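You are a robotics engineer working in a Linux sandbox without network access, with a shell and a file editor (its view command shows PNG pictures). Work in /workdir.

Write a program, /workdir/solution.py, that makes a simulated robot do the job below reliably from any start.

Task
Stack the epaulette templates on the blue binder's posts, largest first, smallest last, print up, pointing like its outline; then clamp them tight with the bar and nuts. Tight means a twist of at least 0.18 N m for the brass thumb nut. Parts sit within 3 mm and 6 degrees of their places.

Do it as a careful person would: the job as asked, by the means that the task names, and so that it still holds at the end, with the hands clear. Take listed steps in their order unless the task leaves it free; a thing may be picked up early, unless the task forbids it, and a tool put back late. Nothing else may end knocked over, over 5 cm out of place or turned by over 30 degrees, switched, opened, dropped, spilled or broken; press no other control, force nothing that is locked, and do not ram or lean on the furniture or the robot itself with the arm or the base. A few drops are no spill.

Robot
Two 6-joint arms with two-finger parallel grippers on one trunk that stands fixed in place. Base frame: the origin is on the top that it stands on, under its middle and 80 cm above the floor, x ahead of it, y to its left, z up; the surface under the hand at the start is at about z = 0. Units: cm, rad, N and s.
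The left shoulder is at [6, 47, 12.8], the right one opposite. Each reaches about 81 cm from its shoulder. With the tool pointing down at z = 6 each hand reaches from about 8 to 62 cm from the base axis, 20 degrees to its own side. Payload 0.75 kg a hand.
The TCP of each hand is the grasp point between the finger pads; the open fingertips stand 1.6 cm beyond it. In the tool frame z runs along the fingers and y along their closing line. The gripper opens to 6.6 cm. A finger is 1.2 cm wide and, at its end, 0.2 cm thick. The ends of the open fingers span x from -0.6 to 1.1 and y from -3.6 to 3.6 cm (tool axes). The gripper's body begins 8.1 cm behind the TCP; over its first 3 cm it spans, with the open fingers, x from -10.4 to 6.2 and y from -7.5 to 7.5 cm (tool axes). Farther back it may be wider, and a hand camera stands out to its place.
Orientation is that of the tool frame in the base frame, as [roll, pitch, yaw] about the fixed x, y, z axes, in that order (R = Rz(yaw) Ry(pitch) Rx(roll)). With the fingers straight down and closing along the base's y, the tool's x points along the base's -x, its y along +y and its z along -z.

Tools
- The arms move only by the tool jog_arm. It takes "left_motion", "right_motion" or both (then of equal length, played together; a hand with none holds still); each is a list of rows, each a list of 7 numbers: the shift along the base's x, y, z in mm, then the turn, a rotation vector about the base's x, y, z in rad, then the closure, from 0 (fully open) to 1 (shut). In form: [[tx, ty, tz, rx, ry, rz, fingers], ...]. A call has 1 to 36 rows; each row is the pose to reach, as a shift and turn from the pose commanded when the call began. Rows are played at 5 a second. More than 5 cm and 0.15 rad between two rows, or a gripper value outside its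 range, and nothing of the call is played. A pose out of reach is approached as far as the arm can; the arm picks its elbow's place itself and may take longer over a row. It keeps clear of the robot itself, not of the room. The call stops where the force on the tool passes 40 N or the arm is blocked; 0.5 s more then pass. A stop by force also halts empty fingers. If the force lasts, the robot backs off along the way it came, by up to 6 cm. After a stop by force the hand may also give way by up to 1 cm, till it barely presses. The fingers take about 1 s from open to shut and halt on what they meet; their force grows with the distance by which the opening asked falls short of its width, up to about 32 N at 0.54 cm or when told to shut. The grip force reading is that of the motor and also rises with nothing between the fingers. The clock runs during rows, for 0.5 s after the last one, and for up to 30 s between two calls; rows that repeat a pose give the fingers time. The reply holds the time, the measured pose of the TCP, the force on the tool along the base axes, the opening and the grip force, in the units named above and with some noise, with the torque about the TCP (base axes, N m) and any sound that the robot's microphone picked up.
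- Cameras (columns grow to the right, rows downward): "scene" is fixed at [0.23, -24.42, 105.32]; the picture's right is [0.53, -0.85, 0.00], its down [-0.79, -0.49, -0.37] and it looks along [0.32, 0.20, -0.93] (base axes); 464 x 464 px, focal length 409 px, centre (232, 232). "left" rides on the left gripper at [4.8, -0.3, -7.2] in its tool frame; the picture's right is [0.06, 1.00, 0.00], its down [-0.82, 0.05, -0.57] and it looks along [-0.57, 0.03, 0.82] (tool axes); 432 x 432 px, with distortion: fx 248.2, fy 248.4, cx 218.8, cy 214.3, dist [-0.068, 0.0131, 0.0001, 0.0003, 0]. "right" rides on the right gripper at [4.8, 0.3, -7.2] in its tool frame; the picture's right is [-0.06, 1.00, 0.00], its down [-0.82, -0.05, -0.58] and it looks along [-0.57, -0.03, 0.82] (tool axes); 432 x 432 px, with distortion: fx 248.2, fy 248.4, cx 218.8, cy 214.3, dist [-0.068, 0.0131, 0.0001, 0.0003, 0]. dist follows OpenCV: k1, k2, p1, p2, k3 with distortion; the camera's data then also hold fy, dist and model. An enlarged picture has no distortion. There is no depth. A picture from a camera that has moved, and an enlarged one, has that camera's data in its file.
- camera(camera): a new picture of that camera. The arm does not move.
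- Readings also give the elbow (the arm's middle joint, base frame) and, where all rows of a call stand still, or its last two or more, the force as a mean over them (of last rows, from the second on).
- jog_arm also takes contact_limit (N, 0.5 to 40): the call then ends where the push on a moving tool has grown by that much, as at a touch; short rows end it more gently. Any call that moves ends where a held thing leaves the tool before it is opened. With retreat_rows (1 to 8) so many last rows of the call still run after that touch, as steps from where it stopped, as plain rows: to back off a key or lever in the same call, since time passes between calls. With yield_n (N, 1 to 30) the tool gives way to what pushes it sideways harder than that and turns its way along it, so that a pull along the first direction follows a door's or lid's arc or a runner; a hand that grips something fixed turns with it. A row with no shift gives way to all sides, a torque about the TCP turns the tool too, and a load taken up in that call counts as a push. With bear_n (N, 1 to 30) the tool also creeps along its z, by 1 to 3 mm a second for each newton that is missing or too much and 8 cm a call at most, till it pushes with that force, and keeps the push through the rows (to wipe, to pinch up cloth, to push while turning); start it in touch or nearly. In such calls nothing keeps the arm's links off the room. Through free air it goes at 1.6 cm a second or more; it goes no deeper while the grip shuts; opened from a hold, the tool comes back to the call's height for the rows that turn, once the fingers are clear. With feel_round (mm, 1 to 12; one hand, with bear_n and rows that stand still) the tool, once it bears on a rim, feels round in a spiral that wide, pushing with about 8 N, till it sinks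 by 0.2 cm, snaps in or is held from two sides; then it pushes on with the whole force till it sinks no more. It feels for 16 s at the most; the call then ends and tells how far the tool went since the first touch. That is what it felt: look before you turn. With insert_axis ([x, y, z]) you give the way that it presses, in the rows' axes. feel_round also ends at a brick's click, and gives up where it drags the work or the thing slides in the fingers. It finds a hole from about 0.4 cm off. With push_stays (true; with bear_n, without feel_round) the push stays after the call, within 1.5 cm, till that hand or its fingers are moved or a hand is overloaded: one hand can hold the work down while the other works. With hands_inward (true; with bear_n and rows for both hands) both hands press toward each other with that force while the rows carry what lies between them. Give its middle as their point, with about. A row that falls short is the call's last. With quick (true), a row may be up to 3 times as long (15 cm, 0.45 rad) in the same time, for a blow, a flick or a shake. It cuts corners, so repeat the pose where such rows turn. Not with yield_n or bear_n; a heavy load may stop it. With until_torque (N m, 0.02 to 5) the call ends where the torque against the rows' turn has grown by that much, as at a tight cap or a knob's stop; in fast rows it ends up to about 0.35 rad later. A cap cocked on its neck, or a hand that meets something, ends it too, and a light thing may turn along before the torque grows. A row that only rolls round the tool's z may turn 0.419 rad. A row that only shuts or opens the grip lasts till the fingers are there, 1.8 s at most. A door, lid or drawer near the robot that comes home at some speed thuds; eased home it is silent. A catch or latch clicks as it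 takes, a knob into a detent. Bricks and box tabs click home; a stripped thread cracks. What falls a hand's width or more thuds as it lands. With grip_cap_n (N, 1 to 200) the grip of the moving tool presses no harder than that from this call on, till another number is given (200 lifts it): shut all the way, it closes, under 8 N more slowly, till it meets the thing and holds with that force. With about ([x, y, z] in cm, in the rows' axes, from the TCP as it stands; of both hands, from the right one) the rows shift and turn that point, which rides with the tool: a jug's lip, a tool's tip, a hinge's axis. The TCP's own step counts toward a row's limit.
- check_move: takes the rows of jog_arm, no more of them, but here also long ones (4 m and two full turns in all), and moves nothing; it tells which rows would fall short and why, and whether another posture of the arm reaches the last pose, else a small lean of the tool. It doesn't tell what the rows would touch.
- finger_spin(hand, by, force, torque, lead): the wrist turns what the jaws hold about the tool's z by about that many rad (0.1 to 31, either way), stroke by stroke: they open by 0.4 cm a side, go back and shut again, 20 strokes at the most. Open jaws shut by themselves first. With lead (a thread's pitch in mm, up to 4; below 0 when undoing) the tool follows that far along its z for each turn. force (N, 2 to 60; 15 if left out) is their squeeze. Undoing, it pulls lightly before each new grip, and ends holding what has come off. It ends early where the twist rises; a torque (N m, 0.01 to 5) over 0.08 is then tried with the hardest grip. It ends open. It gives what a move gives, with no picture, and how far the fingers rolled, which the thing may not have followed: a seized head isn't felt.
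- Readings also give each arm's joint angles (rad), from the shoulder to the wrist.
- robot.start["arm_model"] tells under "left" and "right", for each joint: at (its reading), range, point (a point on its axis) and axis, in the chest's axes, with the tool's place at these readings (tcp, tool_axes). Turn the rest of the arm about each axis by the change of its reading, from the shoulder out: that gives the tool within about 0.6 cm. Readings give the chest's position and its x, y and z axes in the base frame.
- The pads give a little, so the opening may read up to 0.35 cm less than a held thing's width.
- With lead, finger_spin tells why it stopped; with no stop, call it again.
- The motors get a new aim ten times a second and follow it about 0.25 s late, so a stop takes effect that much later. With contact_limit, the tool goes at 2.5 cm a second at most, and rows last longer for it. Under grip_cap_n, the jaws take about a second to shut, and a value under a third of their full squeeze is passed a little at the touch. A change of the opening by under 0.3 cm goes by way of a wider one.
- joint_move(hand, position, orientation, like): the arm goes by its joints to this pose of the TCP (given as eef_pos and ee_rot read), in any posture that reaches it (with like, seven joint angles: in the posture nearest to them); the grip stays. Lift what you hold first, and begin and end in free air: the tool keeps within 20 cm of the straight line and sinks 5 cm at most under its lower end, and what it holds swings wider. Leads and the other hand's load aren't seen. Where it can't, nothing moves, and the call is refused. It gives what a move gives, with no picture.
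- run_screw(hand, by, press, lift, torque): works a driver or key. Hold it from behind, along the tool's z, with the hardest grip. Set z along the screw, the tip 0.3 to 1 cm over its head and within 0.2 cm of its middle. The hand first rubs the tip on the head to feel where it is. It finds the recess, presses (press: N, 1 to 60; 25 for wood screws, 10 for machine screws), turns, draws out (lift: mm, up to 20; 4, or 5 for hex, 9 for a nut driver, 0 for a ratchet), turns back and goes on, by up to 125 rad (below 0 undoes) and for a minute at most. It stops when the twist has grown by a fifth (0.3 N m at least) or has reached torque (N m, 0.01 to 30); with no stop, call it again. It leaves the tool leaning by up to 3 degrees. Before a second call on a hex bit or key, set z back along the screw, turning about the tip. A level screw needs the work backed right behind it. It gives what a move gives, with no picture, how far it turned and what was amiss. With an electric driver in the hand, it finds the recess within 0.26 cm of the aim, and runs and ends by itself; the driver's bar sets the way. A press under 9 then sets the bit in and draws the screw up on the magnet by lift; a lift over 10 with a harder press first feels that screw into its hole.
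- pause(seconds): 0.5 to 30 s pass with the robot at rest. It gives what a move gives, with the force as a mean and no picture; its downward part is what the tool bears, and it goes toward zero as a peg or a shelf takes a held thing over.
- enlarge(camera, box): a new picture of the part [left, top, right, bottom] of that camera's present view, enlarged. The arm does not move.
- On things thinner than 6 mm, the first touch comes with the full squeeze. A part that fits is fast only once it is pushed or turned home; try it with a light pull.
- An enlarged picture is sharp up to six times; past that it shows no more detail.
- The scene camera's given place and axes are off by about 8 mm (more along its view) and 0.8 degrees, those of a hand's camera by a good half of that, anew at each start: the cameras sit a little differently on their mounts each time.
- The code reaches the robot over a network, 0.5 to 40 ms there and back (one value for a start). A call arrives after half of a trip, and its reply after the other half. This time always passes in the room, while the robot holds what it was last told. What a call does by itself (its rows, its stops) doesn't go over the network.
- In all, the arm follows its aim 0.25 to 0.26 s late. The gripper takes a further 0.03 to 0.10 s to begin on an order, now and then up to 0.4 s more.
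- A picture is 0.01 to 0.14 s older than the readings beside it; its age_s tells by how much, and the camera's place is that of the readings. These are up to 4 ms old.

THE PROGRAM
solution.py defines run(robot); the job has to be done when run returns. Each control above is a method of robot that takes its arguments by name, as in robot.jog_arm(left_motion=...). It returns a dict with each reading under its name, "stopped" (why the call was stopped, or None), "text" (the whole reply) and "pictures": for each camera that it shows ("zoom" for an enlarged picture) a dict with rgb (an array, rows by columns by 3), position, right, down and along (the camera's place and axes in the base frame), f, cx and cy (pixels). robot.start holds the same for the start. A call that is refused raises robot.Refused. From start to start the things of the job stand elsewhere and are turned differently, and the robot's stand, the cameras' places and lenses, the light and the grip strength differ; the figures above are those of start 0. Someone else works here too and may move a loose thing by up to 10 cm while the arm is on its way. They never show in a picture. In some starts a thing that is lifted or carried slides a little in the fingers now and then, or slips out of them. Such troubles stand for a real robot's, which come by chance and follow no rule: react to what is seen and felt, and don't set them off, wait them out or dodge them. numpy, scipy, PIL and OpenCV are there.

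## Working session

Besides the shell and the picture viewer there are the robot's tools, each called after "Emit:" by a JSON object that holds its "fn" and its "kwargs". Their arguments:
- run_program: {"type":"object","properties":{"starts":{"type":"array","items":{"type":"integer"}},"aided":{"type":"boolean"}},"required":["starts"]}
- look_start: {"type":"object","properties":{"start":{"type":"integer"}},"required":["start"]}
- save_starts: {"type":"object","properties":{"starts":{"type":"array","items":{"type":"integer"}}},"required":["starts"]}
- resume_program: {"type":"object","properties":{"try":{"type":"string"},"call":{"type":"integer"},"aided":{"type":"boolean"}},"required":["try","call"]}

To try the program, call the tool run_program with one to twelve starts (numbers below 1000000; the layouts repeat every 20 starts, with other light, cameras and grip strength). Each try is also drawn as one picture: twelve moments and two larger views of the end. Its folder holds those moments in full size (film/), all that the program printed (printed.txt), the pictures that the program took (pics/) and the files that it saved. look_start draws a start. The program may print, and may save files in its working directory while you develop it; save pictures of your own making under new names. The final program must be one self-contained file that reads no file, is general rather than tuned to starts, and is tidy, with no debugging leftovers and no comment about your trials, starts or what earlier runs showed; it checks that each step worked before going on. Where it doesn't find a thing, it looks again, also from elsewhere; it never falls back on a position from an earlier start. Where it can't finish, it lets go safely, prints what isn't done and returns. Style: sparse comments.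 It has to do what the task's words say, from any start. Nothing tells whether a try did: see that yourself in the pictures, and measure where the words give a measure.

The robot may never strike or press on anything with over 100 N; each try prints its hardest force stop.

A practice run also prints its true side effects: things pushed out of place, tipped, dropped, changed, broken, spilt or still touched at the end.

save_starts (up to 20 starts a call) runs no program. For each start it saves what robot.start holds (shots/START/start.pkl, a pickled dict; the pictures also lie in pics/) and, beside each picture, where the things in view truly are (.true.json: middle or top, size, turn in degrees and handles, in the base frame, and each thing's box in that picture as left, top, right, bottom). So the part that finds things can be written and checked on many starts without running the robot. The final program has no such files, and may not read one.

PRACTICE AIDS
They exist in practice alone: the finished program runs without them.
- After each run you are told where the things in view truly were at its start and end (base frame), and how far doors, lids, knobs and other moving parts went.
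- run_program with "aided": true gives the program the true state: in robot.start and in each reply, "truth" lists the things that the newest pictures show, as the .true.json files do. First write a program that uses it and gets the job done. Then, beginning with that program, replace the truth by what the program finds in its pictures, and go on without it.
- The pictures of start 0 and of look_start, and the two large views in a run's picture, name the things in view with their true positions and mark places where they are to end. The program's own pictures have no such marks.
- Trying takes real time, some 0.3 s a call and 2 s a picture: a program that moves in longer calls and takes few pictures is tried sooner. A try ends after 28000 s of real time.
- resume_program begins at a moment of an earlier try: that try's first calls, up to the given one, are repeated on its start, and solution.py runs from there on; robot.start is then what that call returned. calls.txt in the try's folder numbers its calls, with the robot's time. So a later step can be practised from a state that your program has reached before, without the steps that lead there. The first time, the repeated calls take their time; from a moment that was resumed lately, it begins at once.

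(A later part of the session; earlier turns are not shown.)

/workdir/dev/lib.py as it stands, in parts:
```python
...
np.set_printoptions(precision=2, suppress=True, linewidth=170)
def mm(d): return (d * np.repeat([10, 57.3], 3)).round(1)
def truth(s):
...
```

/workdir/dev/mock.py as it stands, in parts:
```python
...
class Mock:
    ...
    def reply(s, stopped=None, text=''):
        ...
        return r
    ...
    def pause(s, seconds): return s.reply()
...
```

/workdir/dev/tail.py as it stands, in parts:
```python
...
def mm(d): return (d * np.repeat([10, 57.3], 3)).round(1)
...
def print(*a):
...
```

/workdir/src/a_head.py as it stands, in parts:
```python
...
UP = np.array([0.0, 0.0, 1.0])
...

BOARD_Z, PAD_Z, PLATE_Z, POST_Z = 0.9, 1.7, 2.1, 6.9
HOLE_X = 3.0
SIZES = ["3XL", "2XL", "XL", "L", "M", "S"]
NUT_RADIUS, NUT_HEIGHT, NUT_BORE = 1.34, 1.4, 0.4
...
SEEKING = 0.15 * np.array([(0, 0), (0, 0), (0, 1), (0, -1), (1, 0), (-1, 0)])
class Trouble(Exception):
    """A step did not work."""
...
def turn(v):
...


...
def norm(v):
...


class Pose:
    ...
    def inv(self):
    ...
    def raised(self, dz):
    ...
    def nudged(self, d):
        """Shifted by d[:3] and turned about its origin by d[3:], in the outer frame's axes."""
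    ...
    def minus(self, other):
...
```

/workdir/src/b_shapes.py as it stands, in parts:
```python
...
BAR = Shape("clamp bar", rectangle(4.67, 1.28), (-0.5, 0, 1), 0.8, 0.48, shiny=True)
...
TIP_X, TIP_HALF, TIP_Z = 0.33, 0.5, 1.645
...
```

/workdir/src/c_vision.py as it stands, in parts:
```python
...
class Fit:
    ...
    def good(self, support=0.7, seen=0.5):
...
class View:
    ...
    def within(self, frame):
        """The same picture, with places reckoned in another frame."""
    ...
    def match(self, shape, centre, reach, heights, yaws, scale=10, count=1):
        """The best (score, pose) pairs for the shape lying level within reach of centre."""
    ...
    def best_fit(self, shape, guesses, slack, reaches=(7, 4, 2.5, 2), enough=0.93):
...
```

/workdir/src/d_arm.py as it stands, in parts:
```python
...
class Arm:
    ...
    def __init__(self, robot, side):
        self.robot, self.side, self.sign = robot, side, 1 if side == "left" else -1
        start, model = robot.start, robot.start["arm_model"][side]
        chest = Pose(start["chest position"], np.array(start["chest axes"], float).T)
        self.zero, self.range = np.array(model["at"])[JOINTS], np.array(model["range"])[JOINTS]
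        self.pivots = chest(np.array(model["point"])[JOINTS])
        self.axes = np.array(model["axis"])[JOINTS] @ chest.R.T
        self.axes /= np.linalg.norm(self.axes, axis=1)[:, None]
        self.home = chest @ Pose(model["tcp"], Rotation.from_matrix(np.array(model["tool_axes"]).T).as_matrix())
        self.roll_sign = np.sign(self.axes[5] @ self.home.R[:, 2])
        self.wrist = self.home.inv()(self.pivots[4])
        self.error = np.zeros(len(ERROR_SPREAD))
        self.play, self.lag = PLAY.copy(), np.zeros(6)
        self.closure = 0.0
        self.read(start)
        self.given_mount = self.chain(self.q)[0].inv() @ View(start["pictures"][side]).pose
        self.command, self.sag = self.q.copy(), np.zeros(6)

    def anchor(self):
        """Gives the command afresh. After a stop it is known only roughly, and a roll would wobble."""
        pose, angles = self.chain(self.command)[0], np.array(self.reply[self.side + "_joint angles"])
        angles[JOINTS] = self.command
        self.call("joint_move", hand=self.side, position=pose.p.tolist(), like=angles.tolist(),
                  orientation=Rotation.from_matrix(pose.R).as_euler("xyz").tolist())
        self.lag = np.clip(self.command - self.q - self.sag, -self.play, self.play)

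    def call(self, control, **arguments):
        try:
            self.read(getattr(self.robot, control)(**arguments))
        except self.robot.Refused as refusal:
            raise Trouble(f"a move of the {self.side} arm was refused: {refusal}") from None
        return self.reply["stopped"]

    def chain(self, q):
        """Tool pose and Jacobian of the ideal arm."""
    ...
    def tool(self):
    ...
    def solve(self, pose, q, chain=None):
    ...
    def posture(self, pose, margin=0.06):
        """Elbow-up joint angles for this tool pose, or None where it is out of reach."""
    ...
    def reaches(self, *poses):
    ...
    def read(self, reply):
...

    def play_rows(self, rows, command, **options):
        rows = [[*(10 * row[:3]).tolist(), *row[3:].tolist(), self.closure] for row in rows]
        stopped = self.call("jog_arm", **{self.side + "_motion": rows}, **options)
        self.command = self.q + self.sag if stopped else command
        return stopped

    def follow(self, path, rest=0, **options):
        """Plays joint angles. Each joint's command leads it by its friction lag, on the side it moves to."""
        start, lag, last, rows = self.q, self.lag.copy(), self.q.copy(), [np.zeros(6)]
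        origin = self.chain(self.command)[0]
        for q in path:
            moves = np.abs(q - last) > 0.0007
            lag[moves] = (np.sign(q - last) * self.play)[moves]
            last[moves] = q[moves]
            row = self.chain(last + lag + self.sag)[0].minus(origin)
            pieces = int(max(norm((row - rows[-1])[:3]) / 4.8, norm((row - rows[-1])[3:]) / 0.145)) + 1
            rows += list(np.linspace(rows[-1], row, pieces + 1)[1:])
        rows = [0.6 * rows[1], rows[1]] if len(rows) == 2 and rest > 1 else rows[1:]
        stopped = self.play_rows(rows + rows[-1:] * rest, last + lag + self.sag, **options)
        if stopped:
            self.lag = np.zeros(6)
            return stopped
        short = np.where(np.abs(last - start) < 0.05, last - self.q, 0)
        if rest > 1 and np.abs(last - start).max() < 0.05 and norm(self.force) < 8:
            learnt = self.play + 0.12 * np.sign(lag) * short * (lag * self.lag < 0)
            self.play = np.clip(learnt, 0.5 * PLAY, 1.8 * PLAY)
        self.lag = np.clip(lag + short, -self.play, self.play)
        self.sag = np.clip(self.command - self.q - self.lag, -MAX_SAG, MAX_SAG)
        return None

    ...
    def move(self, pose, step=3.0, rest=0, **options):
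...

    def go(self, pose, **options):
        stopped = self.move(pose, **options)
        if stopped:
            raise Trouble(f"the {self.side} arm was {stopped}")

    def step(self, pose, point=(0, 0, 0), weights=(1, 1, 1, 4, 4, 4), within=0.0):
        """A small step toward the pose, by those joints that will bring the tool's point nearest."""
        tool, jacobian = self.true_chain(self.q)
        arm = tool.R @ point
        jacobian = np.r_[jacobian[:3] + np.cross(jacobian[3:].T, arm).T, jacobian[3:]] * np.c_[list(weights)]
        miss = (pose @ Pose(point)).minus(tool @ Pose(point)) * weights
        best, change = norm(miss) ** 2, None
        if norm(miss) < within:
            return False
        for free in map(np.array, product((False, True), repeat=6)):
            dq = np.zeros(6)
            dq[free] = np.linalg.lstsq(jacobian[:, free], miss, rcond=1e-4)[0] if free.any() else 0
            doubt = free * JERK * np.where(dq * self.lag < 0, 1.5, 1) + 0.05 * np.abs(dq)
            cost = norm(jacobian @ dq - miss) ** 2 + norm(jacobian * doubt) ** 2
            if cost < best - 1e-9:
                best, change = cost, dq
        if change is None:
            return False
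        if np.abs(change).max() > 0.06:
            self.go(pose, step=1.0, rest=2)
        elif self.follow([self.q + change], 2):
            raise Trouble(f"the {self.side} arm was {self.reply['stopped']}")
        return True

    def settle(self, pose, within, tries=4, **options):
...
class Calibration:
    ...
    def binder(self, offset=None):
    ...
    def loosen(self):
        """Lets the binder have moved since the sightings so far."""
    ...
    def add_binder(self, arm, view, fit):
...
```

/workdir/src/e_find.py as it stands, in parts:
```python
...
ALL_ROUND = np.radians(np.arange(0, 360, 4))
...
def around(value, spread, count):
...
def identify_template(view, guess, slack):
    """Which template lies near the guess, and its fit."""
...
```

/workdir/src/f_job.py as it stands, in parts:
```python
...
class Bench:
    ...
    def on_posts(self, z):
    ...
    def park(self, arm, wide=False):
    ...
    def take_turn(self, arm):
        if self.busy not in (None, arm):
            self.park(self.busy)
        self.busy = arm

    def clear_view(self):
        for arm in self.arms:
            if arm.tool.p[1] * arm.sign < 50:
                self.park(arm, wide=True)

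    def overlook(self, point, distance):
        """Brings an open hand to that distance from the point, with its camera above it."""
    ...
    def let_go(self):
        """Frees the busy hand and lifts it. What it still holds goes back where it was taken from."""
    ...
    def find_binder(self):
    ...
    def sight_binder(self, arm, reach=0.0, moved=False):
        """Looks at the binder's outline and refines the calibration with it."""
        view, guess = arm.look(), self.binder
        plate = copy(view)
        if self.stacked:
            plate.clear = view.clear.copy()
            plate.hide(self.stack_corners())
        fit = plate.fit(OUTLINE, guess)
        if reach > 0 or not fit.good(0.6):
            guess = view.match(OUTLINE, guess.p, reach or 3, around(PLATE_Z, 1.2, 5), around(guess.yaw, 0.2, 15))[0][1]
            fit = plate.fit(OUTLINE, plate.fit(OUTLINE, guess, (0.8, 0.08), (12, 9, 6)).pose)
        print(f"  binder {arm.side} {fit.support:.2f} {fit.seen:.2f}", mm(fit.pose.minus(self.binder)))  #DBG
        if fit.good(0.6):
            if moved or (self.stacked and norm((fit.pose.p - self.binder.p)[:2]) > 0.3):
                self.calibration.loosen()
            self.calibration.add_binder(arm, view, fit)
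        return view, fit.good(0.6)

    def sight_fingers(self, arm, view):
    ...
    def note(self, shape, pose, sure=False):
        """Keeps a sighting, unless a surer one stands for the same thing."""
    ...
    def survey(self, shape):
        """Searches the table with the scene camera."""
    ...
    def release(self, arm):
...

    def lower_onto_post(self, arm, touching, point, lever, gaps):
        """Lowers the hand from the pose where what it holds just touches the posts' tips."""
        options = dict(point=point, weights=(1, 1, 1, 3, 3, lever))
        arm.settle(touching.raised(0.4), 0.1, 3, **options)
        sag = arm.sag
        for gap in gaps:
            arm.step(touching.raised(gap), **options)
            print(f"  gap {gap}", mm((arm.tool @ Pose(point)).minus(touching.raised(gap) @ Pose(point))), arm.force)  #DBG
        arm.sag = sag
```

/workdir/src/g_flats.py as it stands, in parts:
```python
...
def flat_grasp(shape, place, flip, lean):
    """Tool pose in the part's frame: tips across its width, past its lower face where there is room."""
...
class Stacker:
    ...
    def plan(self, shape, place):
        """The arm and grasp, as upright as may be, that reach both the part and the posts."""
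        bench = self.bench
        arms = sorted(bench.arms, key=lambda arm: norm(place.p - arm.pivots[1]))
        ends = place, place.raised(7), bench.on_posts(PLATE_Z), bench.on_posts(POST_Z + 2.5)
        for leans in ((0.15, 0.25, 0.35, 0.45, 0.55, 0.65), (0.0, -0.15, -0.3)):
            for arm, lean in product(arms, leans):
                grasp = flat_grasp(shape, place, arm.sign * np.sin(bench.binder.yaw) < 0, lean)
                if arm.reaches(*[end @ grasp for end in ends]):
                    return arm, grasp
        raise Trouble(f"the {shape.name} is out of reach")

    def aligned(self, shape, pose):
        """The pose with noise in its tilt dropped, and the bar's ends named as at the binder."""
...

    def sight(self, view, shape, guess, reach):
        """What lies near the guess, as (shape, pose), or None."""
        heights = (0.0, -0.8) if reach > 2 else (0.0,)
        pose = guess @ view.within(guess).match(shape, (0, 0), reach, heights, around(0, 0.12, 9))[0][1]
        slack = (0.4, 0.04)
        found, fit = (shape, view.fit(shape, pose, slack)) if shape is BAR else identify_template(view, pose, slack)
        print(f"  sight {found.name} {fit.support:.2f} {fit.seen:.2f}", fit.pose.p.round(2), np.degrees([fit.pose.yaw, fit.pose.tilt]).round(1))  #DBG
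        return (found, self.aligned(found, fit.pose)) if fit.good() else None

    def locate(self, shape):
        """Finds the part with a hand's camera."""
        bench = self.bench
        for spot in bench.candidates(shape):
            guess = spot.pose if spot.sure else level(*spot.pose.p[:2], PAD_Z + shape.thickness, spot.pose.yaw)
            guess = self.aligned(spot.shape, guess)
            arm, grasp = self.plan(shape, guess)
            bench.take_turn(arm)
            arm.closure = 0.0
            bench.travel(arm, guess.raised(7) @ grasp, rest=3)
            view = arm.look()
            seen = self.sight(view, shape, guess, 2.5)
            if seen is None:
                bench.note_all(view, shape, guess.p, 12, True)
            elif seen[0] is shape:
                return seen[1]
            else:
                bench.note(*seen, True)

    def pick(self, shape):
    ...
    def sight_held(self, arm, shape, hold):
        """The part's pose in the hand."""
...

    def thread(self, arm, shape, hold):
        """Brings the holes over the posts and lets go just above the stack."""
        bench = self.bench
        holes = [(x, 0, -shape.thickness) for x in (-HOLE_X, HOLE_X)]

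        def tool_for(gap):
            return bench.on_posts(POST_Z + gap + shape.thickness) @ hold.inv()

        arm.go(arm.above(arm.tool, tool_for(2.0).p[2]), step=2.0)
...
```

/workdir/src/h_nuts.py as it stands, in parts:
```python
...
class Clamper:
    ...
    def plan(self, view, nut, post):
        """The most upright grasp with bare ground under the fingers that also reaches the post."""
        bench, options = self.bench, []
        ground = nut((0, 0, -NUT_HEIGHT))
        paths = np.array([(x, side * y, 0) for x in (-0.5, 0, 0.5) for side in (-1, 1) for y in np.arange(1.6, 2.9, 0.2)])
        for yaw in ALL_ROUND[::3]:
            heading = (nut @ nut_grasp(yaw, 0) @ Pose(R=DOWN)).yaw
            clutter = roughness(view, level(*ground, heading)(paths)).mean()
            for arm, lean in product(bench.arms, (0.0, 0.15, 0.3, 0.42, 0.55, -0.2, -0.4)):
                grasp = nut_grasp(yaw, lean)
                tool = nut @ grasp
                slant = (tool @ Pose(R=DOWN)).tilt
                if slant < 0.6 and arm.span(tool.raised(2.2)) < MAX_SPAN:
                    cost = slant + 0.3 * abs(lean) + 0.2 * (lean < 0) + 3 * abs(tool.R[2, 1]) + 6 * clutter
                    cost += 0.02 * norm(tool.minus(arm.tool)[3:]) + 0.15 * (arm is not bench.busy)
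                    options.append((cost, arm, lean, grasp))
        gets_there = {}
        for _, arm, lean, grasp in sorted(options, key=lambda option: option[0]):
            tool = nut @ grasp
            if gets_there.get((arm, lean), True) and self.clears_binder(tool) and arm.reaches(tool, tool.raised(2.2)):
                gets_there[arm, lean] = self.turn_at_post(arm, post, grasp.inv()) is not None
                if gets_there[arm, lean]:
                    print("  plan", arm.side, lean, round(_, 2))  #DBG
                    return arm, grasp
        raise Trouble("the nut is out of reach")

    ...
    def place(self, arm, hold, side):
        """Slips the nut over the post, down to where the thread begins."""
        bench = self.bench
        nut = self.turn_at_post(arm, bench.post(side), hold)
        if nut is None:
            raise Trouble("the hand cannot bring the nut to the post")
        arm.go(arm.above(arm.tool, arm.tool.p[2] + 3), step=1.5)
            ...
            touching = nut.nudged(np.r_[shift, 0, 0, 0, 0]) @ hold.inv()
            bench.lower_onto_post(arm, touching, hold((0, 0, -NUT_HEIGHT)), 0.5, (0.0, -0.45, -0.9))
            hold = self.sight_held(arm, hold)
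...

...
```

```bash
cd /workdir && python3 - <<'E'
import re
def sub(f, a, b):
    s=open(f).read(); assert s.count(a)==1,(f,a,s.count(a)); open(f,'w').write(s.replace(a,b))
A='src/a_head.py'; D='src/d_arm.py'; F='src/f_job.py'; G='src/g_flats.py'; H='src/h_nuts.py'
sub(A,'BOARD_Z, PAD_Z, PLATE_Z, POST_Z = 0.9, 1.7, 2.1, 6.9\n','BOARD_Z, PAD_Z, PLATE_Z, POST_Z = 0.9, 1.7, 2.1, 6.9\nSHOULDER_Z = 5.1  # Here the posts widen from thread to shaft.\n')
sub(D,'''        self.command, self.sag = self.q.copy(), np.zeros(6)
''','''        self.command, self.sag, self.adrift = self.q.copy(), np.zeros(6), True
''')
sub(D,'''        self.lag = np.clip(self.command - self.q - self.sag, -self.play, self.play)

    def call''','''        self.lag, self.adrift = np.clip(self.command - self.q - self.sag, -self.play, self.play), False

    def call''')
sub(D,'''        return self.reply["stopped"]
''','''        return self.reply["stopped"] or ("short of its aim" if "out of reach" in self.reply["text"] else None)
''')
sub(D,'''    def play_rows(self, rows, command, **options):
        rows = [[*(10 * row[:3]).tolist(), *row[3:].tolist(), self.closure] for row in rows]
        stopped = self.call("jog_arm", **{self.side + "_motion": rows}, **options)
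        self.command = self.q + self.sag if stopped else command
        return stopped

    def follow(self, path, rest=0, **options):
''','''    def motion(self, rows):
        return {self.side + "_motion": [[*(10 * row[:3]).tolist(), *row[3:].tolist(), self.closure] for row in rows]}

    def play_rows(self, rows, command, **options):
        stopped = self.call("jog_arm", **self.motion(rows), **options)
        self.command = self.q + self.sag if stopped else command
        self.adrift |= bool(stopped)
        return stopped

    def clears_body(self, pose):
        """Whether the robot lets the hand come down to the pose, with some room to spare."""
        inward = (self.pivots[1] - pose.p) * (1, 1, 0)
        ends = self.posture(self.above(pose, POST_Z + 4)), self.posture(Pose(pose.p + 0.6 * (inward / norm(inward) - UP), pose.R))
        if any(q is None for q in ends):
            return False
        origin = self.chain(self.command)[0]
        rows = [self.chain(q + self.sag)[0].minus(origin) for q in (*np.linspace(self.q, ends[0], 9)[1:], ends[1])]
        try:
            return "robot's body" not in self.robot.check_move(**self.motion(rows))["text"]
        except self.robot.Refused:
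            return True

    def follow(self, path, rest=0, pressing=False, **options):
''')
sub(D,'''        if stopped:
            self.lag = np.zeros(6)
            return stopped
''','''        if stopped or pressing:
            self.lag = np.zeros(6) if stopped else lag
            return stopped
''')
sub(D,'''    def step(self, pose, point=(0, 0, 0), weights=(1, 1, 1, 4, 4, 4), within=0.0):''','''    def step(self, pose, point=(0, 0, 0), weights=(1, 1, 1, 4, 4, 4), within=0.0, pressing=False):''')
sub(D,'''            self.go(pose, step=1.0, rest=2)
        elif self.follow([self.q + change], 2):
            raise Trouble(f"the {self.side} arm was {self.reply['stopped']}")
        return True
''','''            self.go(pose, step=1.0, rest=2, pressing=pressing)
        else:
            self.expect_no(self.follow([self.q + change], 2, pressing))
        return True

    def wiggle(self, pose, shift):
        """Sweeps the tool to either side of the pose, which presses it on something."""
        poses = [Pose(pose.p + s * shift, pose.R) for s in (0.5, 1, 0.5, 0, -0.5, -1, -0.5, 0)]
        self.expect_no(self.follow([self.solve(pose, self.q) for pose in poses], 2, pressing=True))
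''')
sub(D,'''    def go(self, pose, **options):
        stopped = self.move(pose, **options)
        if stopped:
            raise Trouble(f"the {self.side} arm was {stopped}")
''','''    def expect_no(self, stop):
        if stop:
            raise Trouble(f"the {self.side} arm was {stop}")

    def go(self, pose, **options):
        self.expect_no(self.move(pose, **options))
''')
sub(F,'''            self.park(self.busy)
        self.busy = arm
''','''            self.park(self.busy)
        self.busy = arm
        if arm.adrift:
            arm.anchor()
''')
sub(F,'''        if fit.good(0.6):
            if moved or (self.stacked and norm((fit.pose.p - self.binder.p)[:2]) > 0.3):
                self.calibration.loosen()
            self.calibration.add_binder(arm, view, fit)
        return view, fit.good(0.6)
''','''        miss = fit.pose.minus(self.binder)
        found = fit.good(0.6) and (reach > 0 or (abs(miss[2]) < 0.35 and norm(miss[3:5]) < 0.03))
        if found:
            if moved or (self.stacked and norm(miss[:2]) > 0.3):
                self.calibration.loosen()
            self.calibration.add_binder(arm, view, fit)
        return view, found
''')
sub(F,'''    def lower_onto_post(self, arm, touching, point, lever, gaps):
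        """Lowers the hand from the pose where what it holds just touches the posts' tips."""
        options = dict(point=point, weights=(1, 1, 1, 3, 3, lever))
        arm.settle(touching.raised(0.4), 0.1, 3, **options)
        sag = arm.sag
        for gap in gaps:
            arm.step(touching.raised(gap), **options)
            print(f"  gap {gap}", mm((arm.tool @ Pose(point)).minus(touching.raised(gap) @ Pose(point))), arm.force)  #DBG
        arm.sag = sag
''','''    def lower_past(self, arm, touching, point, lever, gaps):
        """Lowers the hand past the pose where what it holds could come to rest on the posts."""
        options = dict(point=point, weights=(1, 1, 1, 3, 3, lever))
        arm.settle(touching.raised(0.4), 0.1, 3, **options)
        for gap in gaps:
            arm.step(touching.raised(gap), pressing=gap < 0, **options)
            print(f"  gap {gap}", mm((arm.tool @ Pose(point)).minus(touching.raised(gap) @ Pose(point))), arm.force)  #DBG
''')
sub(H,'bench.lower_onto_post(arm, touching, hold((0, 0, -NUT_HEIGHT)), 0.5, (0.0, -0.45, -0.9))','bench.lower_past(arm, touching, hold((0, 0, -NUT_HEIGHT)), 0.5, (0.0, -0.5, -1.0))')
sub(H,'''                if gets_there[arm, lean]:
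                    print''','''                if gets_there[arm, lean] and bench.can_come_down(arm, tool):
                    print''')
sub(F,'''    def clear_view(self):''','''    def can_come_down(self, arm, pose):
        self.take_turn(arm)
        return arm.clears_body(pose)

    def clear_view(self):''')
s=open(G).read()
a=s.index('        for leans in ((0.15'); b=s.index('        raise Trouble(f"the {shape.name} is out of reach")')
s=s[:a]+'''        for outward, arm, lean in product((False, True), arms, (0.15, 0.25, 0.35, 0.45, 0.55, 0.65)):
            grasp = flat_grasp(shape, place, (arm.sign * np.sin(bench.binder.yaw) < 0) != outward, lean)
            if arm.reaches(*[end @ grasp for end in ends]) and bench.can_come_down(arm, place @ grasp):
                print("  plan", arm.side, outward, lean) if outward or lean > 0.15 else 0  #DBG
                return arm, grasp
'''+s[b:]
a=s.index('    def sight(self'); b=s.index('    def locate(self')
s=s[:a]+'''    def sight(self, view, shape, guess, reach):
        """What lies near the guess, as (shape, pose), or None."""
        slack = (0.4, 0.04)
        if guess.p[2] > self.bench.top and norm((guess.p - self.bench.binder.p)[:2]) < 4:
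            found, fit = shape, view.best_fit(shape.mark, [guess], slack)
        else:
            heights = (0.0, -0.8) if reach > 2 else (0.0,)
            pose = guess @ view.within(guess).match(shape, (0, 0), reach, heights, around(0, 0.12, 9))[0][1]
            found, fit = (shape, view.fit(shape, pose, slack)) if shape is BAR else identify_template(view, pose, slack)
        print(f"  sight {found.name} {fit.support:.2f} {fit.seen:.2f}", fit.pose.p.round(2), np.degrees([fit.pose.yaw, fit.pose.tilt]).round(1))  #DBG
        return (found, self.aligned(found, fit.pose)) if fit.good() else None

'''+s[b:]
a=s.index('    def thread(self')
s=s[:a]+'''    def tool_for(self, shape, hold, z):
        """The tool pose that centres the held part on the posts, with its lower face at height z."""
        return self.bench.on_posts(z + shape.thickness) @ hold.inv()

    def has_passed(self, arm, shape, hold, z):
        """Whether both holes are round the posts, with their lower rims below height z."""
        rims = self.bench.on_posts(z).inv()((arm.tool @ hold)([(x, 0, -shape.thickness) for x in (-HOLE_X, HOLE_X)]))
        print("  holes", rims.ravel())  #DBG
        return rims[:, 2].max() < 0 and np.abs(rims[:, :2] - [(-HOLE_X, 0), (HOLE_X, 0)]).max() < 0.5

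    def pass_tips(self, arm, shape, hold):
        """Brings the holes over the posts' tips."""
        above = self.tool_for(shape, hold, POST_Z + 2.0)
        arm.go(arm.above(arm.tool, above.p[2]), step=2.0)
        arm.go(above)
        for shift in SEEKING:
            arm.go(self.tool_for(shape, hold, POST_Z + 1.2), step=1.0, rest=3)
            hold = self.sight_held(arm, shape, hold)
            touching = self.tool_for(shape, hold, POST_Z).nudged(np.r_[shift, 0, 0, 0, 0])
            self.bench.lower_past(arm, touching, hold.p, HOLE_X, (0.0, -0.5, -1.0))
            hold = self.sight_held(arm, shape, hold)
            if self.has_passed(arm, shape, hold, POST_Z - 0.45):
                return hold
            arm.go(arm.tool.raised(1.5), step=0.8)
        raise Trouble(f"the {shape.name} does not go over the posts")

    def pass_shoulders(self, arm, shape, hold):
        """Works the holes onto the posts' shafts, which they fit closely."""
        for angles in np.radians([(90, 0), (45, 135), (0, 90), (135, 45)]):
            touching = self.tool_for(shape, hold, SHOULDER_Z)
            touching = touching.nudged(OFFSET())  #DBG
            self.bench.lower_past(arm, touching, hold.p, HOLE_X, (0.0, -0.45))
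            for angle in angles:
                if not self.has_passed(arm, shape, hold, SHOULDER_Z - 0.25):
                    arm.wiggle(touching.raised(-0.45), self.bench.binder.R @ turn(angle * UP) @ (0.45, 0, 0))
                    print("  wiggle", mm(arm.tool.minus(touching)), arm.force)  #DBG
            hold = self.sight_held(arm, shape, hold)
            if self.has_passed(arm, shape, hold, SHOULDER_Z - 0.15):
                return hold
        raise Trouble(f"the {shape.name} does not go down the posts")

    def set_down(self, arm, shape, hold):
        """Lets go just above the stack."""
        start = arm.tool
        ends = np.r_[hold([(x, 0, -shape.thickness) for x in (-HOLE_X, HOLE_X)]),
                     [(TIP_X + x, 0, TIP_Z) for x in (-TIP_HALF, TIP_HALF)]]
        depth = start(ends)[:, 2].min() - self.bench.top - 0.4
        for dz in np.linspace(0, depth, int(depth / 1.5) + 2)[1:] if depth > 0.1 else ():
            arm.go(start.raised(-dz), step=0.6, rest=1)
            print(f"  down {dz:.1f}", mm(arm.tool.minus(start.raised(-dz))), arm.force)  #DBG
        self.bench.release(arm)
        arm.go(arm.above(start, POST_Z + 4.0), step=1.5, rest=3)

    def is_seated(self, arm, shape):
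        """Whether the part lies on the stack. Where it hangs higher up, that is noted."""
        bench = self.bench
        view, _ = bench.sight_binder(arm)
        seat = bench.on_posts(bench.top + shape.thickness)
        fit = view.best_fit(shape.mark, [seat, seat.raised(0.3)], (0.15, 0.15, 0.3, 0.02, 0.02, 0.02))
        print(f"  placed {fit.support:.2f} {fit.seen:.2f}", mm(fit.pose.minus(seat)))  #DBG
        miss = fit.pose.minus(seat)
        if fit.good(0.6, 0.4) and norm(miss[:2]) < 0.3 and -0.5 < miss[2] < 0.22 and norm(miss[3:]) < 0.06:
            return True
        hits = view.match(shape, seat.p, 4, np.arange(POST_Z + shape.thickness, seat.p[2] + 0.7, -0.5), ALL_ROUND, 6, 3)
        guesses = [bench.on_posts(z + shape.thickness) for z in (SHOULDER_Z, POST_Z)] + [pose for _, pose in hits]
        fit = view.best_fit(shape.mark, guesses, (0.5, 0.1))
        if fit.good(0.75) and fit.pose.p[2] > SHOULDER_Z:
            bench.note(shape, fit.pose, True)
        return False

    def stack(self, shape):
        bench = self.bench
        for _ in range(6):
            trouble = None
            try:
                arm, hold = self.pick(shape)
                self.set_down(arm, shape, self.pass_shoulders(arm, shape, self.pass_tips(arm, shape, hold)))
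            except Trouble as caught:
                print("TROUBLE", caught)  #DBG
                trouble = caught
                bench.let_go()
                arm = bench.overlook(bench.on_posts(POST_Z).p, 4.5)
            if self.is_seated(arm, shape):
                bench.stacked.append(shape)
                return
            if not any(spot.sure and spot.shape is shape for spot in bench.spots):
                if isinstance(trouble, Lost):
                    raise trouble
                bench.survey(shape)
        raise Trouble(f"the {shape.name} is not on the posts")
'''
open(G,'w').write(s)
sub(F,'''        for arm in self.arms:
            arm.anchor()
        first = self.find_binder()''','''        for arm in self.arms:
            arm.anchor()
        first = self.find_binder()''')
E
cat >> dev/tail.py <<'E'
if 'OFFSET' not in globals():
    def OFFSET(): return np.zeros(6)
E
cat dev/build.sh; sed -n 1,135p dev/mock.py
```

```text
#!/bin/bash
cd /workdir
if [ "$1" = final ]; then cat src/*.py | grep -v '#DBG' > solution.py; else cat src/*.py $2 dev/tail.py > solution.py; fi
python3 -c "import ast;ast.parse(open('solution.py').read())"; date
# offline stand-in for smoke tests: python3 dev/mock.py START [slip=NAME:call] 
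import sys, pickle, json, time
from copy import deepcopy
exec(open('/workdir/dev/lib.py').read())
class Refused(Exception): pass
class Mock:
    Refused = Refused
    def __init__(s, n, events=None):
        s.start = pickle.load(open(f'/workdir/shots/{n}/start.pkl', 'rb'))
        s.arms = {k: Arm(s, k) for k in ('left', 'right')}
        s.cmd = {k: a.q.copy() for k, a in s.arms.items()}
        s.pics = deepcopy(s.start['pictures']); s.scene = View(s.pics['scene']).pose
        b = {0:(0,0)}
        th = truth(n); bar = [t for t in th if t['name'] == 'clamp bar'][0]['centre']
        bx, by = bar[0] + 7.5, bar[1]; s.board = (bx, by); Y = -np.pi / 2
        s.binder = level(bx + 3, by, PLATE_Z, Y)
        s.parts = {TEMPLATES[k]: level(bx + dx, by + dy, 2.1, Y) for k, (dx, dy) in enumerate([(0, 21.8), (-8, -21.8), (8, -21.8), (-8, 21.8), (8, 21.8), (0, -21.8)])}
        s.parts[BAR] = level(bx - 7.5, by, 2.5, Y)
        nuts = [t['centre'] for t in th if 'nut' in t['name']] + [[bx + 15, by + 5, .7], [bx - 3, by - 9, 1.6]]
        for i in (0, 1): s.parts[f'nut{i}'] = level(nuts[i][0], nuts[i][1], nuts[i][2] + .7)
        s.held = {}; s.t = 0; s.n = 0; s.events = events or {}; s.stack = []; s.carried = 0; s.twist = {}; s.aim = {}
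    def reply(s, stopped=None, text=''):
        r = dict(t=s.t, stopped=stopped, text=text, pictures={})
        for k, a in s.arms.items():
            T = a.chain(a.q)[0]; q = np.zeros(7); q[JOINTS] = a.q
            r.update({k + '_eef_pos': T.p, k + '_ee_rot': Rotation.from_matrix(T.R).as_euler('xyz'), k + '_joint angles': q, k + '_width': a.width,
                      k + '_force': np.zeros(3), k + '_mean force': np.zeros(3), k + '_torque': np.array([0, 0, s.twist.get(s.held[k][0], 0) if k in s.held else 0]), k + '_finger_force': 32.0 * (k in s.held)})
        return r
    def size(s, o): return (2.76, 1.4) if isinstance(o, str) else (o.width, o.thickness)
    def drop(s, k):
        o, _ = s.held.pop(k); P = s.parts[o]; l = s.binder.inv()(P.p)
        if isinstance(o, str) and min(norm(l[:2] - (x, 0)) for x in (-3, 3)) < .2: s.parts[o] = level(*P.p[:2], min(P.p[2], POST_Z + .57))
        elif not isinstance(o, str) and norm(l[:2]) < .2:
            s.stack.append(o); s.parts[o] = s.binder.raised(sum(x.thickness for x in s.stack))
        else: s.parts[o] = level(*P.p[:2], s.size(o)[1] + (.9 if abs(P.p[0] - s.board[0]) < 11.8 and abs(P.p[1] - s.board[1]) < 30.5 else 0), P.yaw)
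        print('      mock: dropped', getattr(o, 'name', o), s.parts[o].p)
    def fingers(s, k, w):
        a = s.arms[k]; T = a.chain(a.q)[0]
        if k in s.held and w > s.size(s.held[k][0])[0]: s.drop(k)
        if k not in s.held:
            for o, P in s.parts.items():
                l = T.inv()(P.p)
                if abs(l[0] - .33) < (1 if isinstance(o, str) else 3) and abs(l[1]) < 1 and -.5 < l[2] < 1.8 and w < s.size(o)[0] <= a.width + .01:
                    s.held[k] = (o, T.inv() @ P); s.carried += 1
                    if o in s.stack: s.stack.remove(o)
        a.width = s.size(s.held[k][0])[0] if k in s.held else w
    def jog_arm(s, left_motion=None, right_motion=None, **o):
        s.n += 1; s.cap = o.get('grip_cap_n', getattr(s, 'cap', 200))
        for k, rows in (('left', left_motion), ('right', right_motion)):
            if rows is None: continue
            a = s.arms[k]; O = s.aim.get(k) or a.chain(s.cmd[k])[0]; last = np.zeros(6)
            assert 1 <= len(rows) <= 36
            for r in rows:
                d = np.r_[np.array(r[:3]) / 10, r[3:6]]
                assert norm(d[:3] - last[:3]) <= 5 and norm(rotvec(turn(d[3:]) @ turn(last[3:]).T)) <= (.419 if norm(d[:3]) == 0 and norm(np.cross(d[3:], O.R[:, 2])) < 2e-2 else .15) and 0 <= r[6] <= 1, (d, last); last = d
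                q = a.solve(O.nudged(d), s.cmd[k], a.chain); assert q is not None
                assert np.all(q > a.range[:, 0]) and np.all(q < a.range[:, 1]), q
                s.aim[k] = O.nudged(d); s.cmd[k] = q; before = a.q[5]; a.q = np.clip(a.q, q - PLAY, q + PLAY); s.t += .2
                if k in s.held and isinstance(s.held[k][0], str):
                    nut = s.held[k][0]; P = s.parts[nut]; l = s.binder.inv()(P.p)
                    if min(norm(l[:2] - (x, 0)) for x in (-3, 3)) < .2 and P.p[2] < 7.6 and abs(before - a.q[5]) > .01:
                        z = P.p[2] - (before - a.q[5]) * .125 / 6.283; s.twist[nut] = min(s.twist.get(nut, 0) * (z <= 6.7) + max(6.7 - z, 0) / .125 * 6.283 * 4.0, .14 if s.cap < 20 else .4)
                        s.parts[nut] = level(*s.binder((np.sign(l[0]) * 3, 0, 0))[:2], max(z, 6.7)); s.held[k] = (nut, a.chain(a.q)[0].inv() @ s.parts[nut])
                        if s.twist[nut] > o.get('until_torque', 9) + .0: s.cmd[k] = a.q.copy(); s.aim[k] = None; return s.reply('stopped: torque')
                if k in s.held: s.parts[s.held[k][0]] = a.chain(a.q)[0] @ s.held[k][1]
                s.fingers(k, 6.6 * (1 - r[6]))
                ev = s.events.get(s.carried)
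                if ev and k in s.held and ev(s, k):
                    del s.events[s.carried]; a.width = 0; s.cmd[k] = a.q.copy(); s.aim[k] = None
                    return s.reply('stopped in row 1: the held thing left the tool; the commanded pose is now the measured one')
        s.t += .5
        return s.reply()
    def joint_move(s, hand, position, orientation, like):
        a = s.arms[hand]; s.cmd[hand] = a.solve(Pose(position, Rotation.from_euler('xyz', orientation).as_matrix()), np.array(like)[JOINTS], a.chain); s.aim[hand] = None
        a.q = np.clip(a.q, s.cmd[hand] - PLAY, s.cmd[hand] + PLAY); return s.reply()
    def pause(s, seconds): return s.reply()
    def finger_spin(s, hand, by, force=15, torque=None, lead=0):
        a = s.arms[hand]; s.fingers(hand, 0); text = 'rolled'
        if hand in s.held:
            o = s.held[hand][0]; P = s.parts[o]; dz = min(by / 2 / np.pi * lead / 10, P.p[2] - 6.7)
            s.cmd[hand] = a.solve(a.chain(s.cmd[hand])[0].raised(-dz), s.cmd[hand], a.chain); a.q = a.solve(a.chain(a.q)[0].raised(-dz), a.q, a.chain)
            s.held.pop(hand); s.parts[o] = P.raised(-dz); text = MOCK_SPIN(by, P.p[2] - dz < 6.701, torque)
        a.width = 3.6
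        return s.reply(text=text)
    def render(s, pic, pose, k=None):
        pic = dict(pic, position=pose.p, right=pose.R[:, 0], down=pose.R[:, 1], along=pose.R[:, 2]); v = View(pic, pose)
        n = pic['rgb'].shape[0]; im = np.full((2 * n, 2 * n, 3), (50, 35, 32), np.uint8)
        def uv(P, close=True):
            P = np.asarray(P, float); Q = np.roll(P, -1, 0); P = np.concatenate([np.linspace(a, b, 12 if len(P) < 10 else 1, endpoint=False) for a, b in zip(P, Q)])
            return np.round((v.project(P) * 2 + .5) * 16).astype(np.int32)
        def poly(P, c): cv2.fillPoly(im, [uv(P)], c, cv2.LINE_8, 4)
        z0 = lambda c, z=0: np.c_[c, np.full(len(c), z)]
        poly(level(*s.board, .9)(z0(rectangle(11.8, 30.5))), (140, 105, 70)); poly(s.binder(z0(PLATE.corners)), (70, 100, 160))
        cv2.polylines(im, [uv(s.binder(z0(OUTLINE.corners)))], True, (230, 230, 230), max(1, int(.22 * 2 * v.focal[0] / norm(pose.p - s.binder.p))), cv2.LINE_8, 4)
        for o, P in sorted(s.parts.items(), key=lambda x: x[1].p[2]):
            if isinstance(o, str):
                for z in np.linspace(-1, 0, 8): poly(P(circle_edges(0, NUT_RADIUS, 32, z)[0]), (120, 90, 35) if z < 0 else (215, 170, 70))
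                poly(P(circle_edges(0, NUT_BORE, 20)[0]), (35, 25, 15))
            else:
                poly(P(z0(o.corners)), (200, 205, 215) if o is BAR else (245, 220, 130))
                if o is not BAR and P.R[2, 2] > 0: poly(P(z0(rectangle(1.2, .5))), (50, 50, 60)); cv2.polylines(im, [uv(P(z0(o.mark.corners)))], True, (120, 100, 60), 2, cv2.LINE_8, 4)
                for x in (-3, 3): poly(P(circle_edges(x, .45, 20)[0]), (50, 35, 25))
        if k:
            a = s.arms[k]
            for side in (-1, 1):
                c = finger_contour(a.width, side); poly(a.chain(a.q)[0](np.r_[[c[1] + 2.2 * (c[0] - c[1])], c[1:4], [c[3] + 3 * (c[4] - c[3])], [(0, 9 * side, -4)]]), (15, 15, 15))
        pic['rgb'] = np.clip(cv2.GaussianBlur(cv2.resize(im, (n, n), interpolation=cv2.INTER_AREA), (0, 0), .6) + np.random.normal(0, 2, (n, n, 3)), 0, 255).astype(np.uint8)
        s.last = pic['rgb']; return pic
    def camera(s, camera):
        if camera == 'scene': return dict(pictures={camera: s.render(s.pics['scene'], s.scene)})
        a = s.arms[camera]; return dict(pictures={camera: s.render(s.pics[camera], a.chain(a.q)[0] @ a.given_mount, camera)})
    def enlarge(s, camera, box):
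        p = dict(s.pics[camera]); n = p['rgb'].shape[0]; g = n / max(box[2] - box[0], box[3] - box[1])
        p.update(f=p['f'] * g, fy=None, dist=None, cx=(p['cx'] - box[0]) * g, cy=(p['cy'] - box[1]) * g)
        a = s.arms.get(camera)
        return dict(pictures={'zoom': s.render(p, a.chain(a.q)[0] @ a.given_mount if a else s.scene, camera if a else None)})
MOCK_SPIN = lambda by, tight, torque: 'tight' if tight else 'rolled'
def slip(height, d=(0, 0, 0)):
    def ev(m, k):
        o = m.held[k][0]
        if m.parts[o].p[2] > height:
            m.parts[o] = m.parts[o].nudged(np.array([d[0], d[1], 0, 0, 0, d[2]])); m.drop(k); return True
    return ev
if __name__ == '__main__':
    m = Mock(int(sys.argv[1]), eval(sys.argv[2]) if len(sys.argv) > 2 else None); t = time.time()
    try: run(m)
    finally: cv2.imwrite('/tmp/mock.png', m.last[..., ::-1])
    print('done', m.t, time.time() - t, [o.name for o in m.stack], [m.parts[f'nut{i}'].p for i in (0, 1)])
```

```bash
cd /workdir && python3 - <<'E'
s=open('dev/mock.py').read()
s=s.replace("    def pause(s, seconds)","    def check_move(s, **k): return dict(text='every row is in reach')\n    def pause(s, seconds)")
open('dev/mock.py','w').write(s)
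s=open('dev/lib.py').read()
s=s.replace("def mm(d)","def OFFSET(): return np.zeros(6)\ndef mm(d)")
open('dev/lib.py','w').write(s)
E
cat > /tmp/x.py <<'E'
_rng = np.random.default_rng(5)
def OFFSET():
    a = _rng.uniform(0, 6.28); d = np.r_[0.12 * np.cos(a), 0.12 * np.sin(a), 0, 0, 0, _rng.normal(0, 0.008)]
    print("  OFFSET", mm(d)); return d
E
python3 dev/mock.py 3 2>&1 | tail -8; dev/build.sh x /tmp/x.py
```

```text
  twists [0. 0. 0. 0.] [0.24 0.34 0.4 ] 32.0
      mock: dropped nut0 [29.5 11.   6.7]
== check that the first nut is still tight 469.5999999999875
    trim [ 0.  0. -0. -0.  0.  0.] [0. 0. 0.]
  centre [-0.01  0.02 -0.22] [ 0.  0. -0.] 0.0
  twists [0. 0. 0. 0.] [0.4 0.4 0.4] 32.0
      mock: dropped nut1 [29.5 17.   6.7]
done 493.29999999998677 28.50767707824707 ['template 3XL', 'template 2XL', 'template XL', 'template L', 'template M', 'template S', 'clamp bar'] [array([29.5, 11. ,  6.7]), array([29.5, 17. ,  6.7])]
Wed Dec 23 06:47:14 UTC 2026
```

Emit:
{"fn": "run_program", "kwargs": {"starts": [2,3,14,18]}}

```text
start 2: the program ran to its end; ended at 683 s after 492 calls; force stops 0; side effects: none; picture: runs/015_start2/film.png
truly, at the start (base frame, cm): epaulette template middle [31.5, 30.8, 1.9], turned -90.0 degrees; epaulette template middle [23.5, -12.8, 1.9], turned -90.0 degrees; epaulette template middle [39.5, -12.8, 1.9], turned -90.0 degrees; epaulette template middle [23.5, 30.8, 1.9], turned -90.0 degrees; epaulette template middle [39.5, 30.8, 1.9], turned -90.0 degrees; epaulette template middle [31.5, -12.8, 1.9], turned -90.0 degrees; clamp bar middle [24.0, 9.0, 2.1], turned -90.0 degrees; brass thumb nut middle [48.9, 31.3, 0.7], turned 29.0 degrees; brass thumb nut middle [30.5, 19.9, 1.6],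 turned 88.0 degrees; blank pattern card middle [31.2, -41.5, 0.1], turned 90.0 degrees; cuff tab pattern middle [53.5, -42.9, 0.1], turned 90.0 degrees; waist tab pattern middle [54.5, -42.2, 0.3], turned 90.0 degrees; pocket facing pattern middle [54.2, -42.1, 0.2], turned 90.0 degrees; pocket flap pattern middle [56.0, -37.9, 0.4], turned 90.0 degrees; foil wrapped pen middle [60.9, -51.2, 0.5], turned 172.0 degrees; amber ballpoint pen middle [60.6, -52.2, 0.4], turned 173.0 degrees
truly, at the end (base frame, cm): epaulette template middle [35.1, 8.4, 2.3], turned -90.0 degrees; epaulette template middle [35.1, 8.3, 2.7], turned -90.0 degrees; epaulette template middle [35.2, 8.3, 3.1], turned -91.0 degrees; epaulette template middle [35.1, 8.3, 3.5], turned -90.0 degrees; epaulette template middle [35.2, 8.2, 3.9], turned -90.0 degrees; epaulette template middle [35.1, 8.2, 4.3], turned -91.0 degrees; clamp bar middle [35.1, 8.4, 4.9], turned -90.0 degrees; brass thumb nut middle [35.2, 5.3, 6.7], turned -2.0 degrees; brass thumb nut middle [35.2, 11.3, 6.0], turned 85.0 degrees; pen pot middle [25.0, 59.0, 4.9], turned 90.0 degrees; iron pattern weight middle [31.5, 49.5, 2.4], turned 90.0 degrees; iron pattern weight middle [24.0, 45.0, 2.4], turned 90.0 degrees; rubber stamp middle [43.0, 46.0, 3.9], turned 115.0 degrees; blank pattern card middle [31.2, -41.5, 0.1], turned 90.0 degrees; ink pad middle [42.0, 57.5, 0.8], turned 90.0 degrees; waist tab pattern middle [54.5, -42.2, 0.3], turned 90.0 degrees

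start 3: the program ran to its end; ended at 804 s after 638 calls; force stops 0; side effects: none; picture: runs/015_start3/film.png
truly, at the start (base frame, cm): epaulette template middle [26.5, 35.8, 1.9], turned -90.0 degrees; epaulette template middle [18.5, -7.8, 1.9], turned -90.0 degrees; epaulette template middle [34.5, -7.8, 1.9], turned -90.0 degrees; epaulette template middle [18.5, 35.8, 1.9], turned -90.0 degrees; epaulette template middle [34.5, 35.8, 1.9], turned -90.0 degrees; epaulette template middle [26.5, -7.8, 1.9], turned -90.0 degrees; clamp bar middle [19.0, 14.0, 2.1], turned -90.0 degrees; brass thumb nut middle [38.2, 20.6, 1.6], turned -124.0 degrees; brass thumb nut middle [15.9, 23.8, 1.6], turned 61.0 degrees; cuff tab pattern middle [48.5, -37.9, 0.1], turned 90.0 degrees; waist tab pattern middle [49.5, -37.2, 0.3], turned 90.0 degrees; pocket facing pattern middle [49.2, -37.1, 0.2], turned 90.0 degrees; foil wrapped pen middle [55.9, -46.2, 0.5], turned 172.0 degrees; amber ballpoint pen middle [55.6, -47.2, 0.4], turned 173.0 degrees; rubber stamp middle [38.0, 51.0, 3.9], turned 115.0 degrees; blank pattern card middle [26.2, -36.5, 0.1], turned 90.0 degrees
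truly, at the end (base frame, cm): epaulette template middle [29.4, 14.0, 2.3], turned -90.0 degrees; epaulette template middle [29.4, 13.9, 2.7], turned -90.0 degrees; epaulette template middle [29.5, 13.9, 3.1], turned -90.0 degrees; epaulette template middle [29.4, 14.0, 3.5], turned -90.0 degrees; epaulette template middle [29.5, 14.1, 3.9], turned -90.0 degrees; epaulette template middle [29.4, 14.0, 4.3], turned -89.0 degrees; clamp bar middle [29.5, 13.9, 4.9], turned -90.0 degrees; brass thumb nut middle [29.5, 11.0, 6.0], turned -165.0 degrees; brass thumb nut middle [29.5, 17.0, 6.0], turned 63.0 degrees; rubber stamp middle [38.0, 51.0, 3.9], turned 115.0 degrees; iron pattern weight middle [26.5, 54.5, 2.4], turned 90.0 degrees; iron pattern weight middle [19.0, 50.0, 2.4], turned 90.0 degrees; pen pot middle [20.0, 64.0, 4.9], turned 90.0 degrees; ink pad middle [37.0, 62.5, 0.8], turned 90.0 degrees; blank pattern card middle [26.2, -36.5, 0.1], turned 90.0 degrees; eraser middle [50.0, 50.0, 0.6], turned 140.0 degrees

start 14: the program ran to its end; ended at 410 s after 290 calls; force stops 0; side effects: none; picture: runs/015_start14/film.png
truly, at the start (base frame, cm): epaulette template middle [31.5, 35.8, 1.9], turned -90.0 degrees; epaulette template middle [23.5, -7.8, 1.9], turned -90.0 degrees; epaulette template middle [39.5, -7.8, 1.9], turned -90.0 degrees; epaulette template middle [23.5, 35.8, 1.9], turned -90.0 degrees; epaulette template middle [39.5, 35.8, 1.9], turned -90.0 degrees; epaulette template middle [31.5, -7.8, 1.9], turned -90.0 degrees; clamp bar middle [24.0, 14.0, 2.1], turned -90.0 degrees; brass thumb nut middle [26.1, 3.0, 1.6], turned -33.0 degrees; brass thumb nut middle [33.8, 0.7, 1.6], turned 77.0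 degrees; template binder middle [34.5, 14.0, 3.9], turned -90.0 degrees; template board middle [31.5, 14.0, 0.9], turned -90.0 degrees; iron pattern weight middle [24.0, 50.0, 2.4], turned 90.0 degrees; rubber stamp middle [43.0, 51.0, 3.9], turned 115.0 degrees; iron pattern weight middle [31.5, 54.5, 2.4], turned 90.0 degrees; pen pot middle [25.0, 64.0, 4.9], turned 90.0 degrees; eraser middle [55.0, 50.0, 0.6], turned 140.0 degrees
truly, at the end (base frame, cm): epaulette template middle [34.6, 14.0, 2.3], turned -90.0 degrees; epaulette template middle [34.6, 14.0, 2.7], turned -89.0 degrees; epaulette template middle [34.5, 13.9, 3.1], turned -90.0 degrees; epaulette template middle [34.6, 13.9, 3.5], turned -89.0 degrees; epaulette template middle [34.5, 14.0, 3.9], turned -90.0 degrees; epaulette template middle [31.5, -7.8, 1.9], turned -90.0 degrees; clamp bar middle [24.0, 14.0, 2.1], turned -90.0 degrees; brass thumb nut middle [26.1, 3.0, 1.6], turned -33.0 degrees; brass thumb nut middle [33.8, 0.7, 1.6], turned 77.0 degrees; template binder middle [34.6, 14.0, 3.9], turned -90.0 degrees; template board middle [31.5, 14.0, 0.9], turned -90.0 degrees; blank pattern card middle [31.2, -36.5, 0.1], turned 90.0 degrees; pencil middle [60.0, 38.0, 0.4], turned 158.0 degrees; waist tab pattern middle [54.5, -37.2, 0.3], turned 90.0 degrees; curved wooden ruler middle [53.0, -62.0, 0.4], turned 90.0 degrees; sleeve pattern middle [53.3, -70.1, 0.1], turned 90.0 degrees
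EXC =doubt, default=None)
                                               ~~~~~^^^^^^
  File "solution.py", line 1057, in doubt
    return -spot.sure
           ^^^^^^^^^^
TypeError: The numpy boolean negative, the `-` operator, is not supported, use the `~` operator or the logical_not function instead.

start 18: the program ran to its end; ended at 410 s after 318 calls; force stops 0; side effects: none; picture: runs/015_start18/film.png
truly, at the start (base frame, cm): epaulette template middle [31.5, 30.8, 1.9], turned -90.0 degrees; epaulette template middle [23.5, -12.8, 1.9], turned -90.0 degrees; epaulette template middle [39.5, -12.8, 1.9], turned -90.0 degrees; epaulette template middle [23.5, 30.8, 1.9], turned -90.0 degrees; epaulette template middle [39.5, 30.8, 1.9], turned -90.0 degrees; epaulette template middle [31.5, -12.8, 1.9], turned -90.0 degrees; clamp bar middle [24.0, 9.0, 2.1], turned -90.0 degrees; brass thumb nut middle [44.0, 16.4, 1.2], turned 118.0 degrees; brass thumb nut middle [25.6, -1.4, 1.6], turned -135.0 degrees; template binder middle [34.5, 9.0, 3.9], turned -90.0 degrees; template board middle [31.5, 9.0, 0.9], turned -90.0 degrees; iron pattern weight middle [24.0, 45.0, 2.4], turned 90.0 degrees; rubber stamp middle [43.0, 46.0, 3.9], turned 115.0 degrees; iron pattern weight middle [31.5, 49.5, 2.4], turned 90.0 degrees; pen pot middle [25.0, 59.0, 4.9], turned 90.0 degrees; tape measure middle [57.4, -24.7, 0.8], its own corners [[62.9, -50.5, 1.2], [50.6, 11.6, 1.6], [50.6, 11.5, 0.0], [62.8, -49.4, 0.0]], 50% lying open
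truly, at the end (base frame, cm): epaulette template middle [34.5, 9.0, 2.3], turned -90.0 degrees; epaulette template middle [34.6, 8.9, 2.7], turned -90.0 degrees; epaulette template middle [34.6, 8.9, 3.1], turned -90.0 degrees; epaulette template middle [34.6, 9.0, 3.5], turned -90.0 degrees; epaulette template middle [34.5, 9.0, 3.9], turned -90.0 degrees; epaulette template middle [34.5, 8.9, 4.3], turned -90.0 degrees; clamp bar middle [24.0, 9.0, 2.1], turned -90.0 degrees; brass thumb nut middle [44.1, 16.3, 1.1], turned 120.0 degrees; brass thumb nut middle [25.6, -1.4, 1.6], turned -135.0 degrees; template binder middle [34.6, 9.0, 3.9], turned -90.0 degrees; template board middle [31.5, 9.0, 0.9], turned -90.0 degrees; pen pot middle [25.0, 59.0, 4.9], turned 90.0 degrees; iron pattern weight middle [31.5, 49.5, 2.4], turned 90.0 degrees; iron pattern weight middle [24.0, 45.0, 2.4], turned 90.0 degrees; rubber stamp middle [43.0, 46.0, 3.9], turned 115.0 degrees; ink pad middle [42.0, 57.5, 0.8], turned 90.0 degrees
EXC =doubt, default=None)
                                               ~~~~~^^^^^^
  File "solution.py", line 1057, in doubt
    return -spot.sure
           ^^^^^^^^^^
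TypeError: The numpy boolean negative, the `-` operator, is not supported, use the `~` operator or the logical_not function instead.
```

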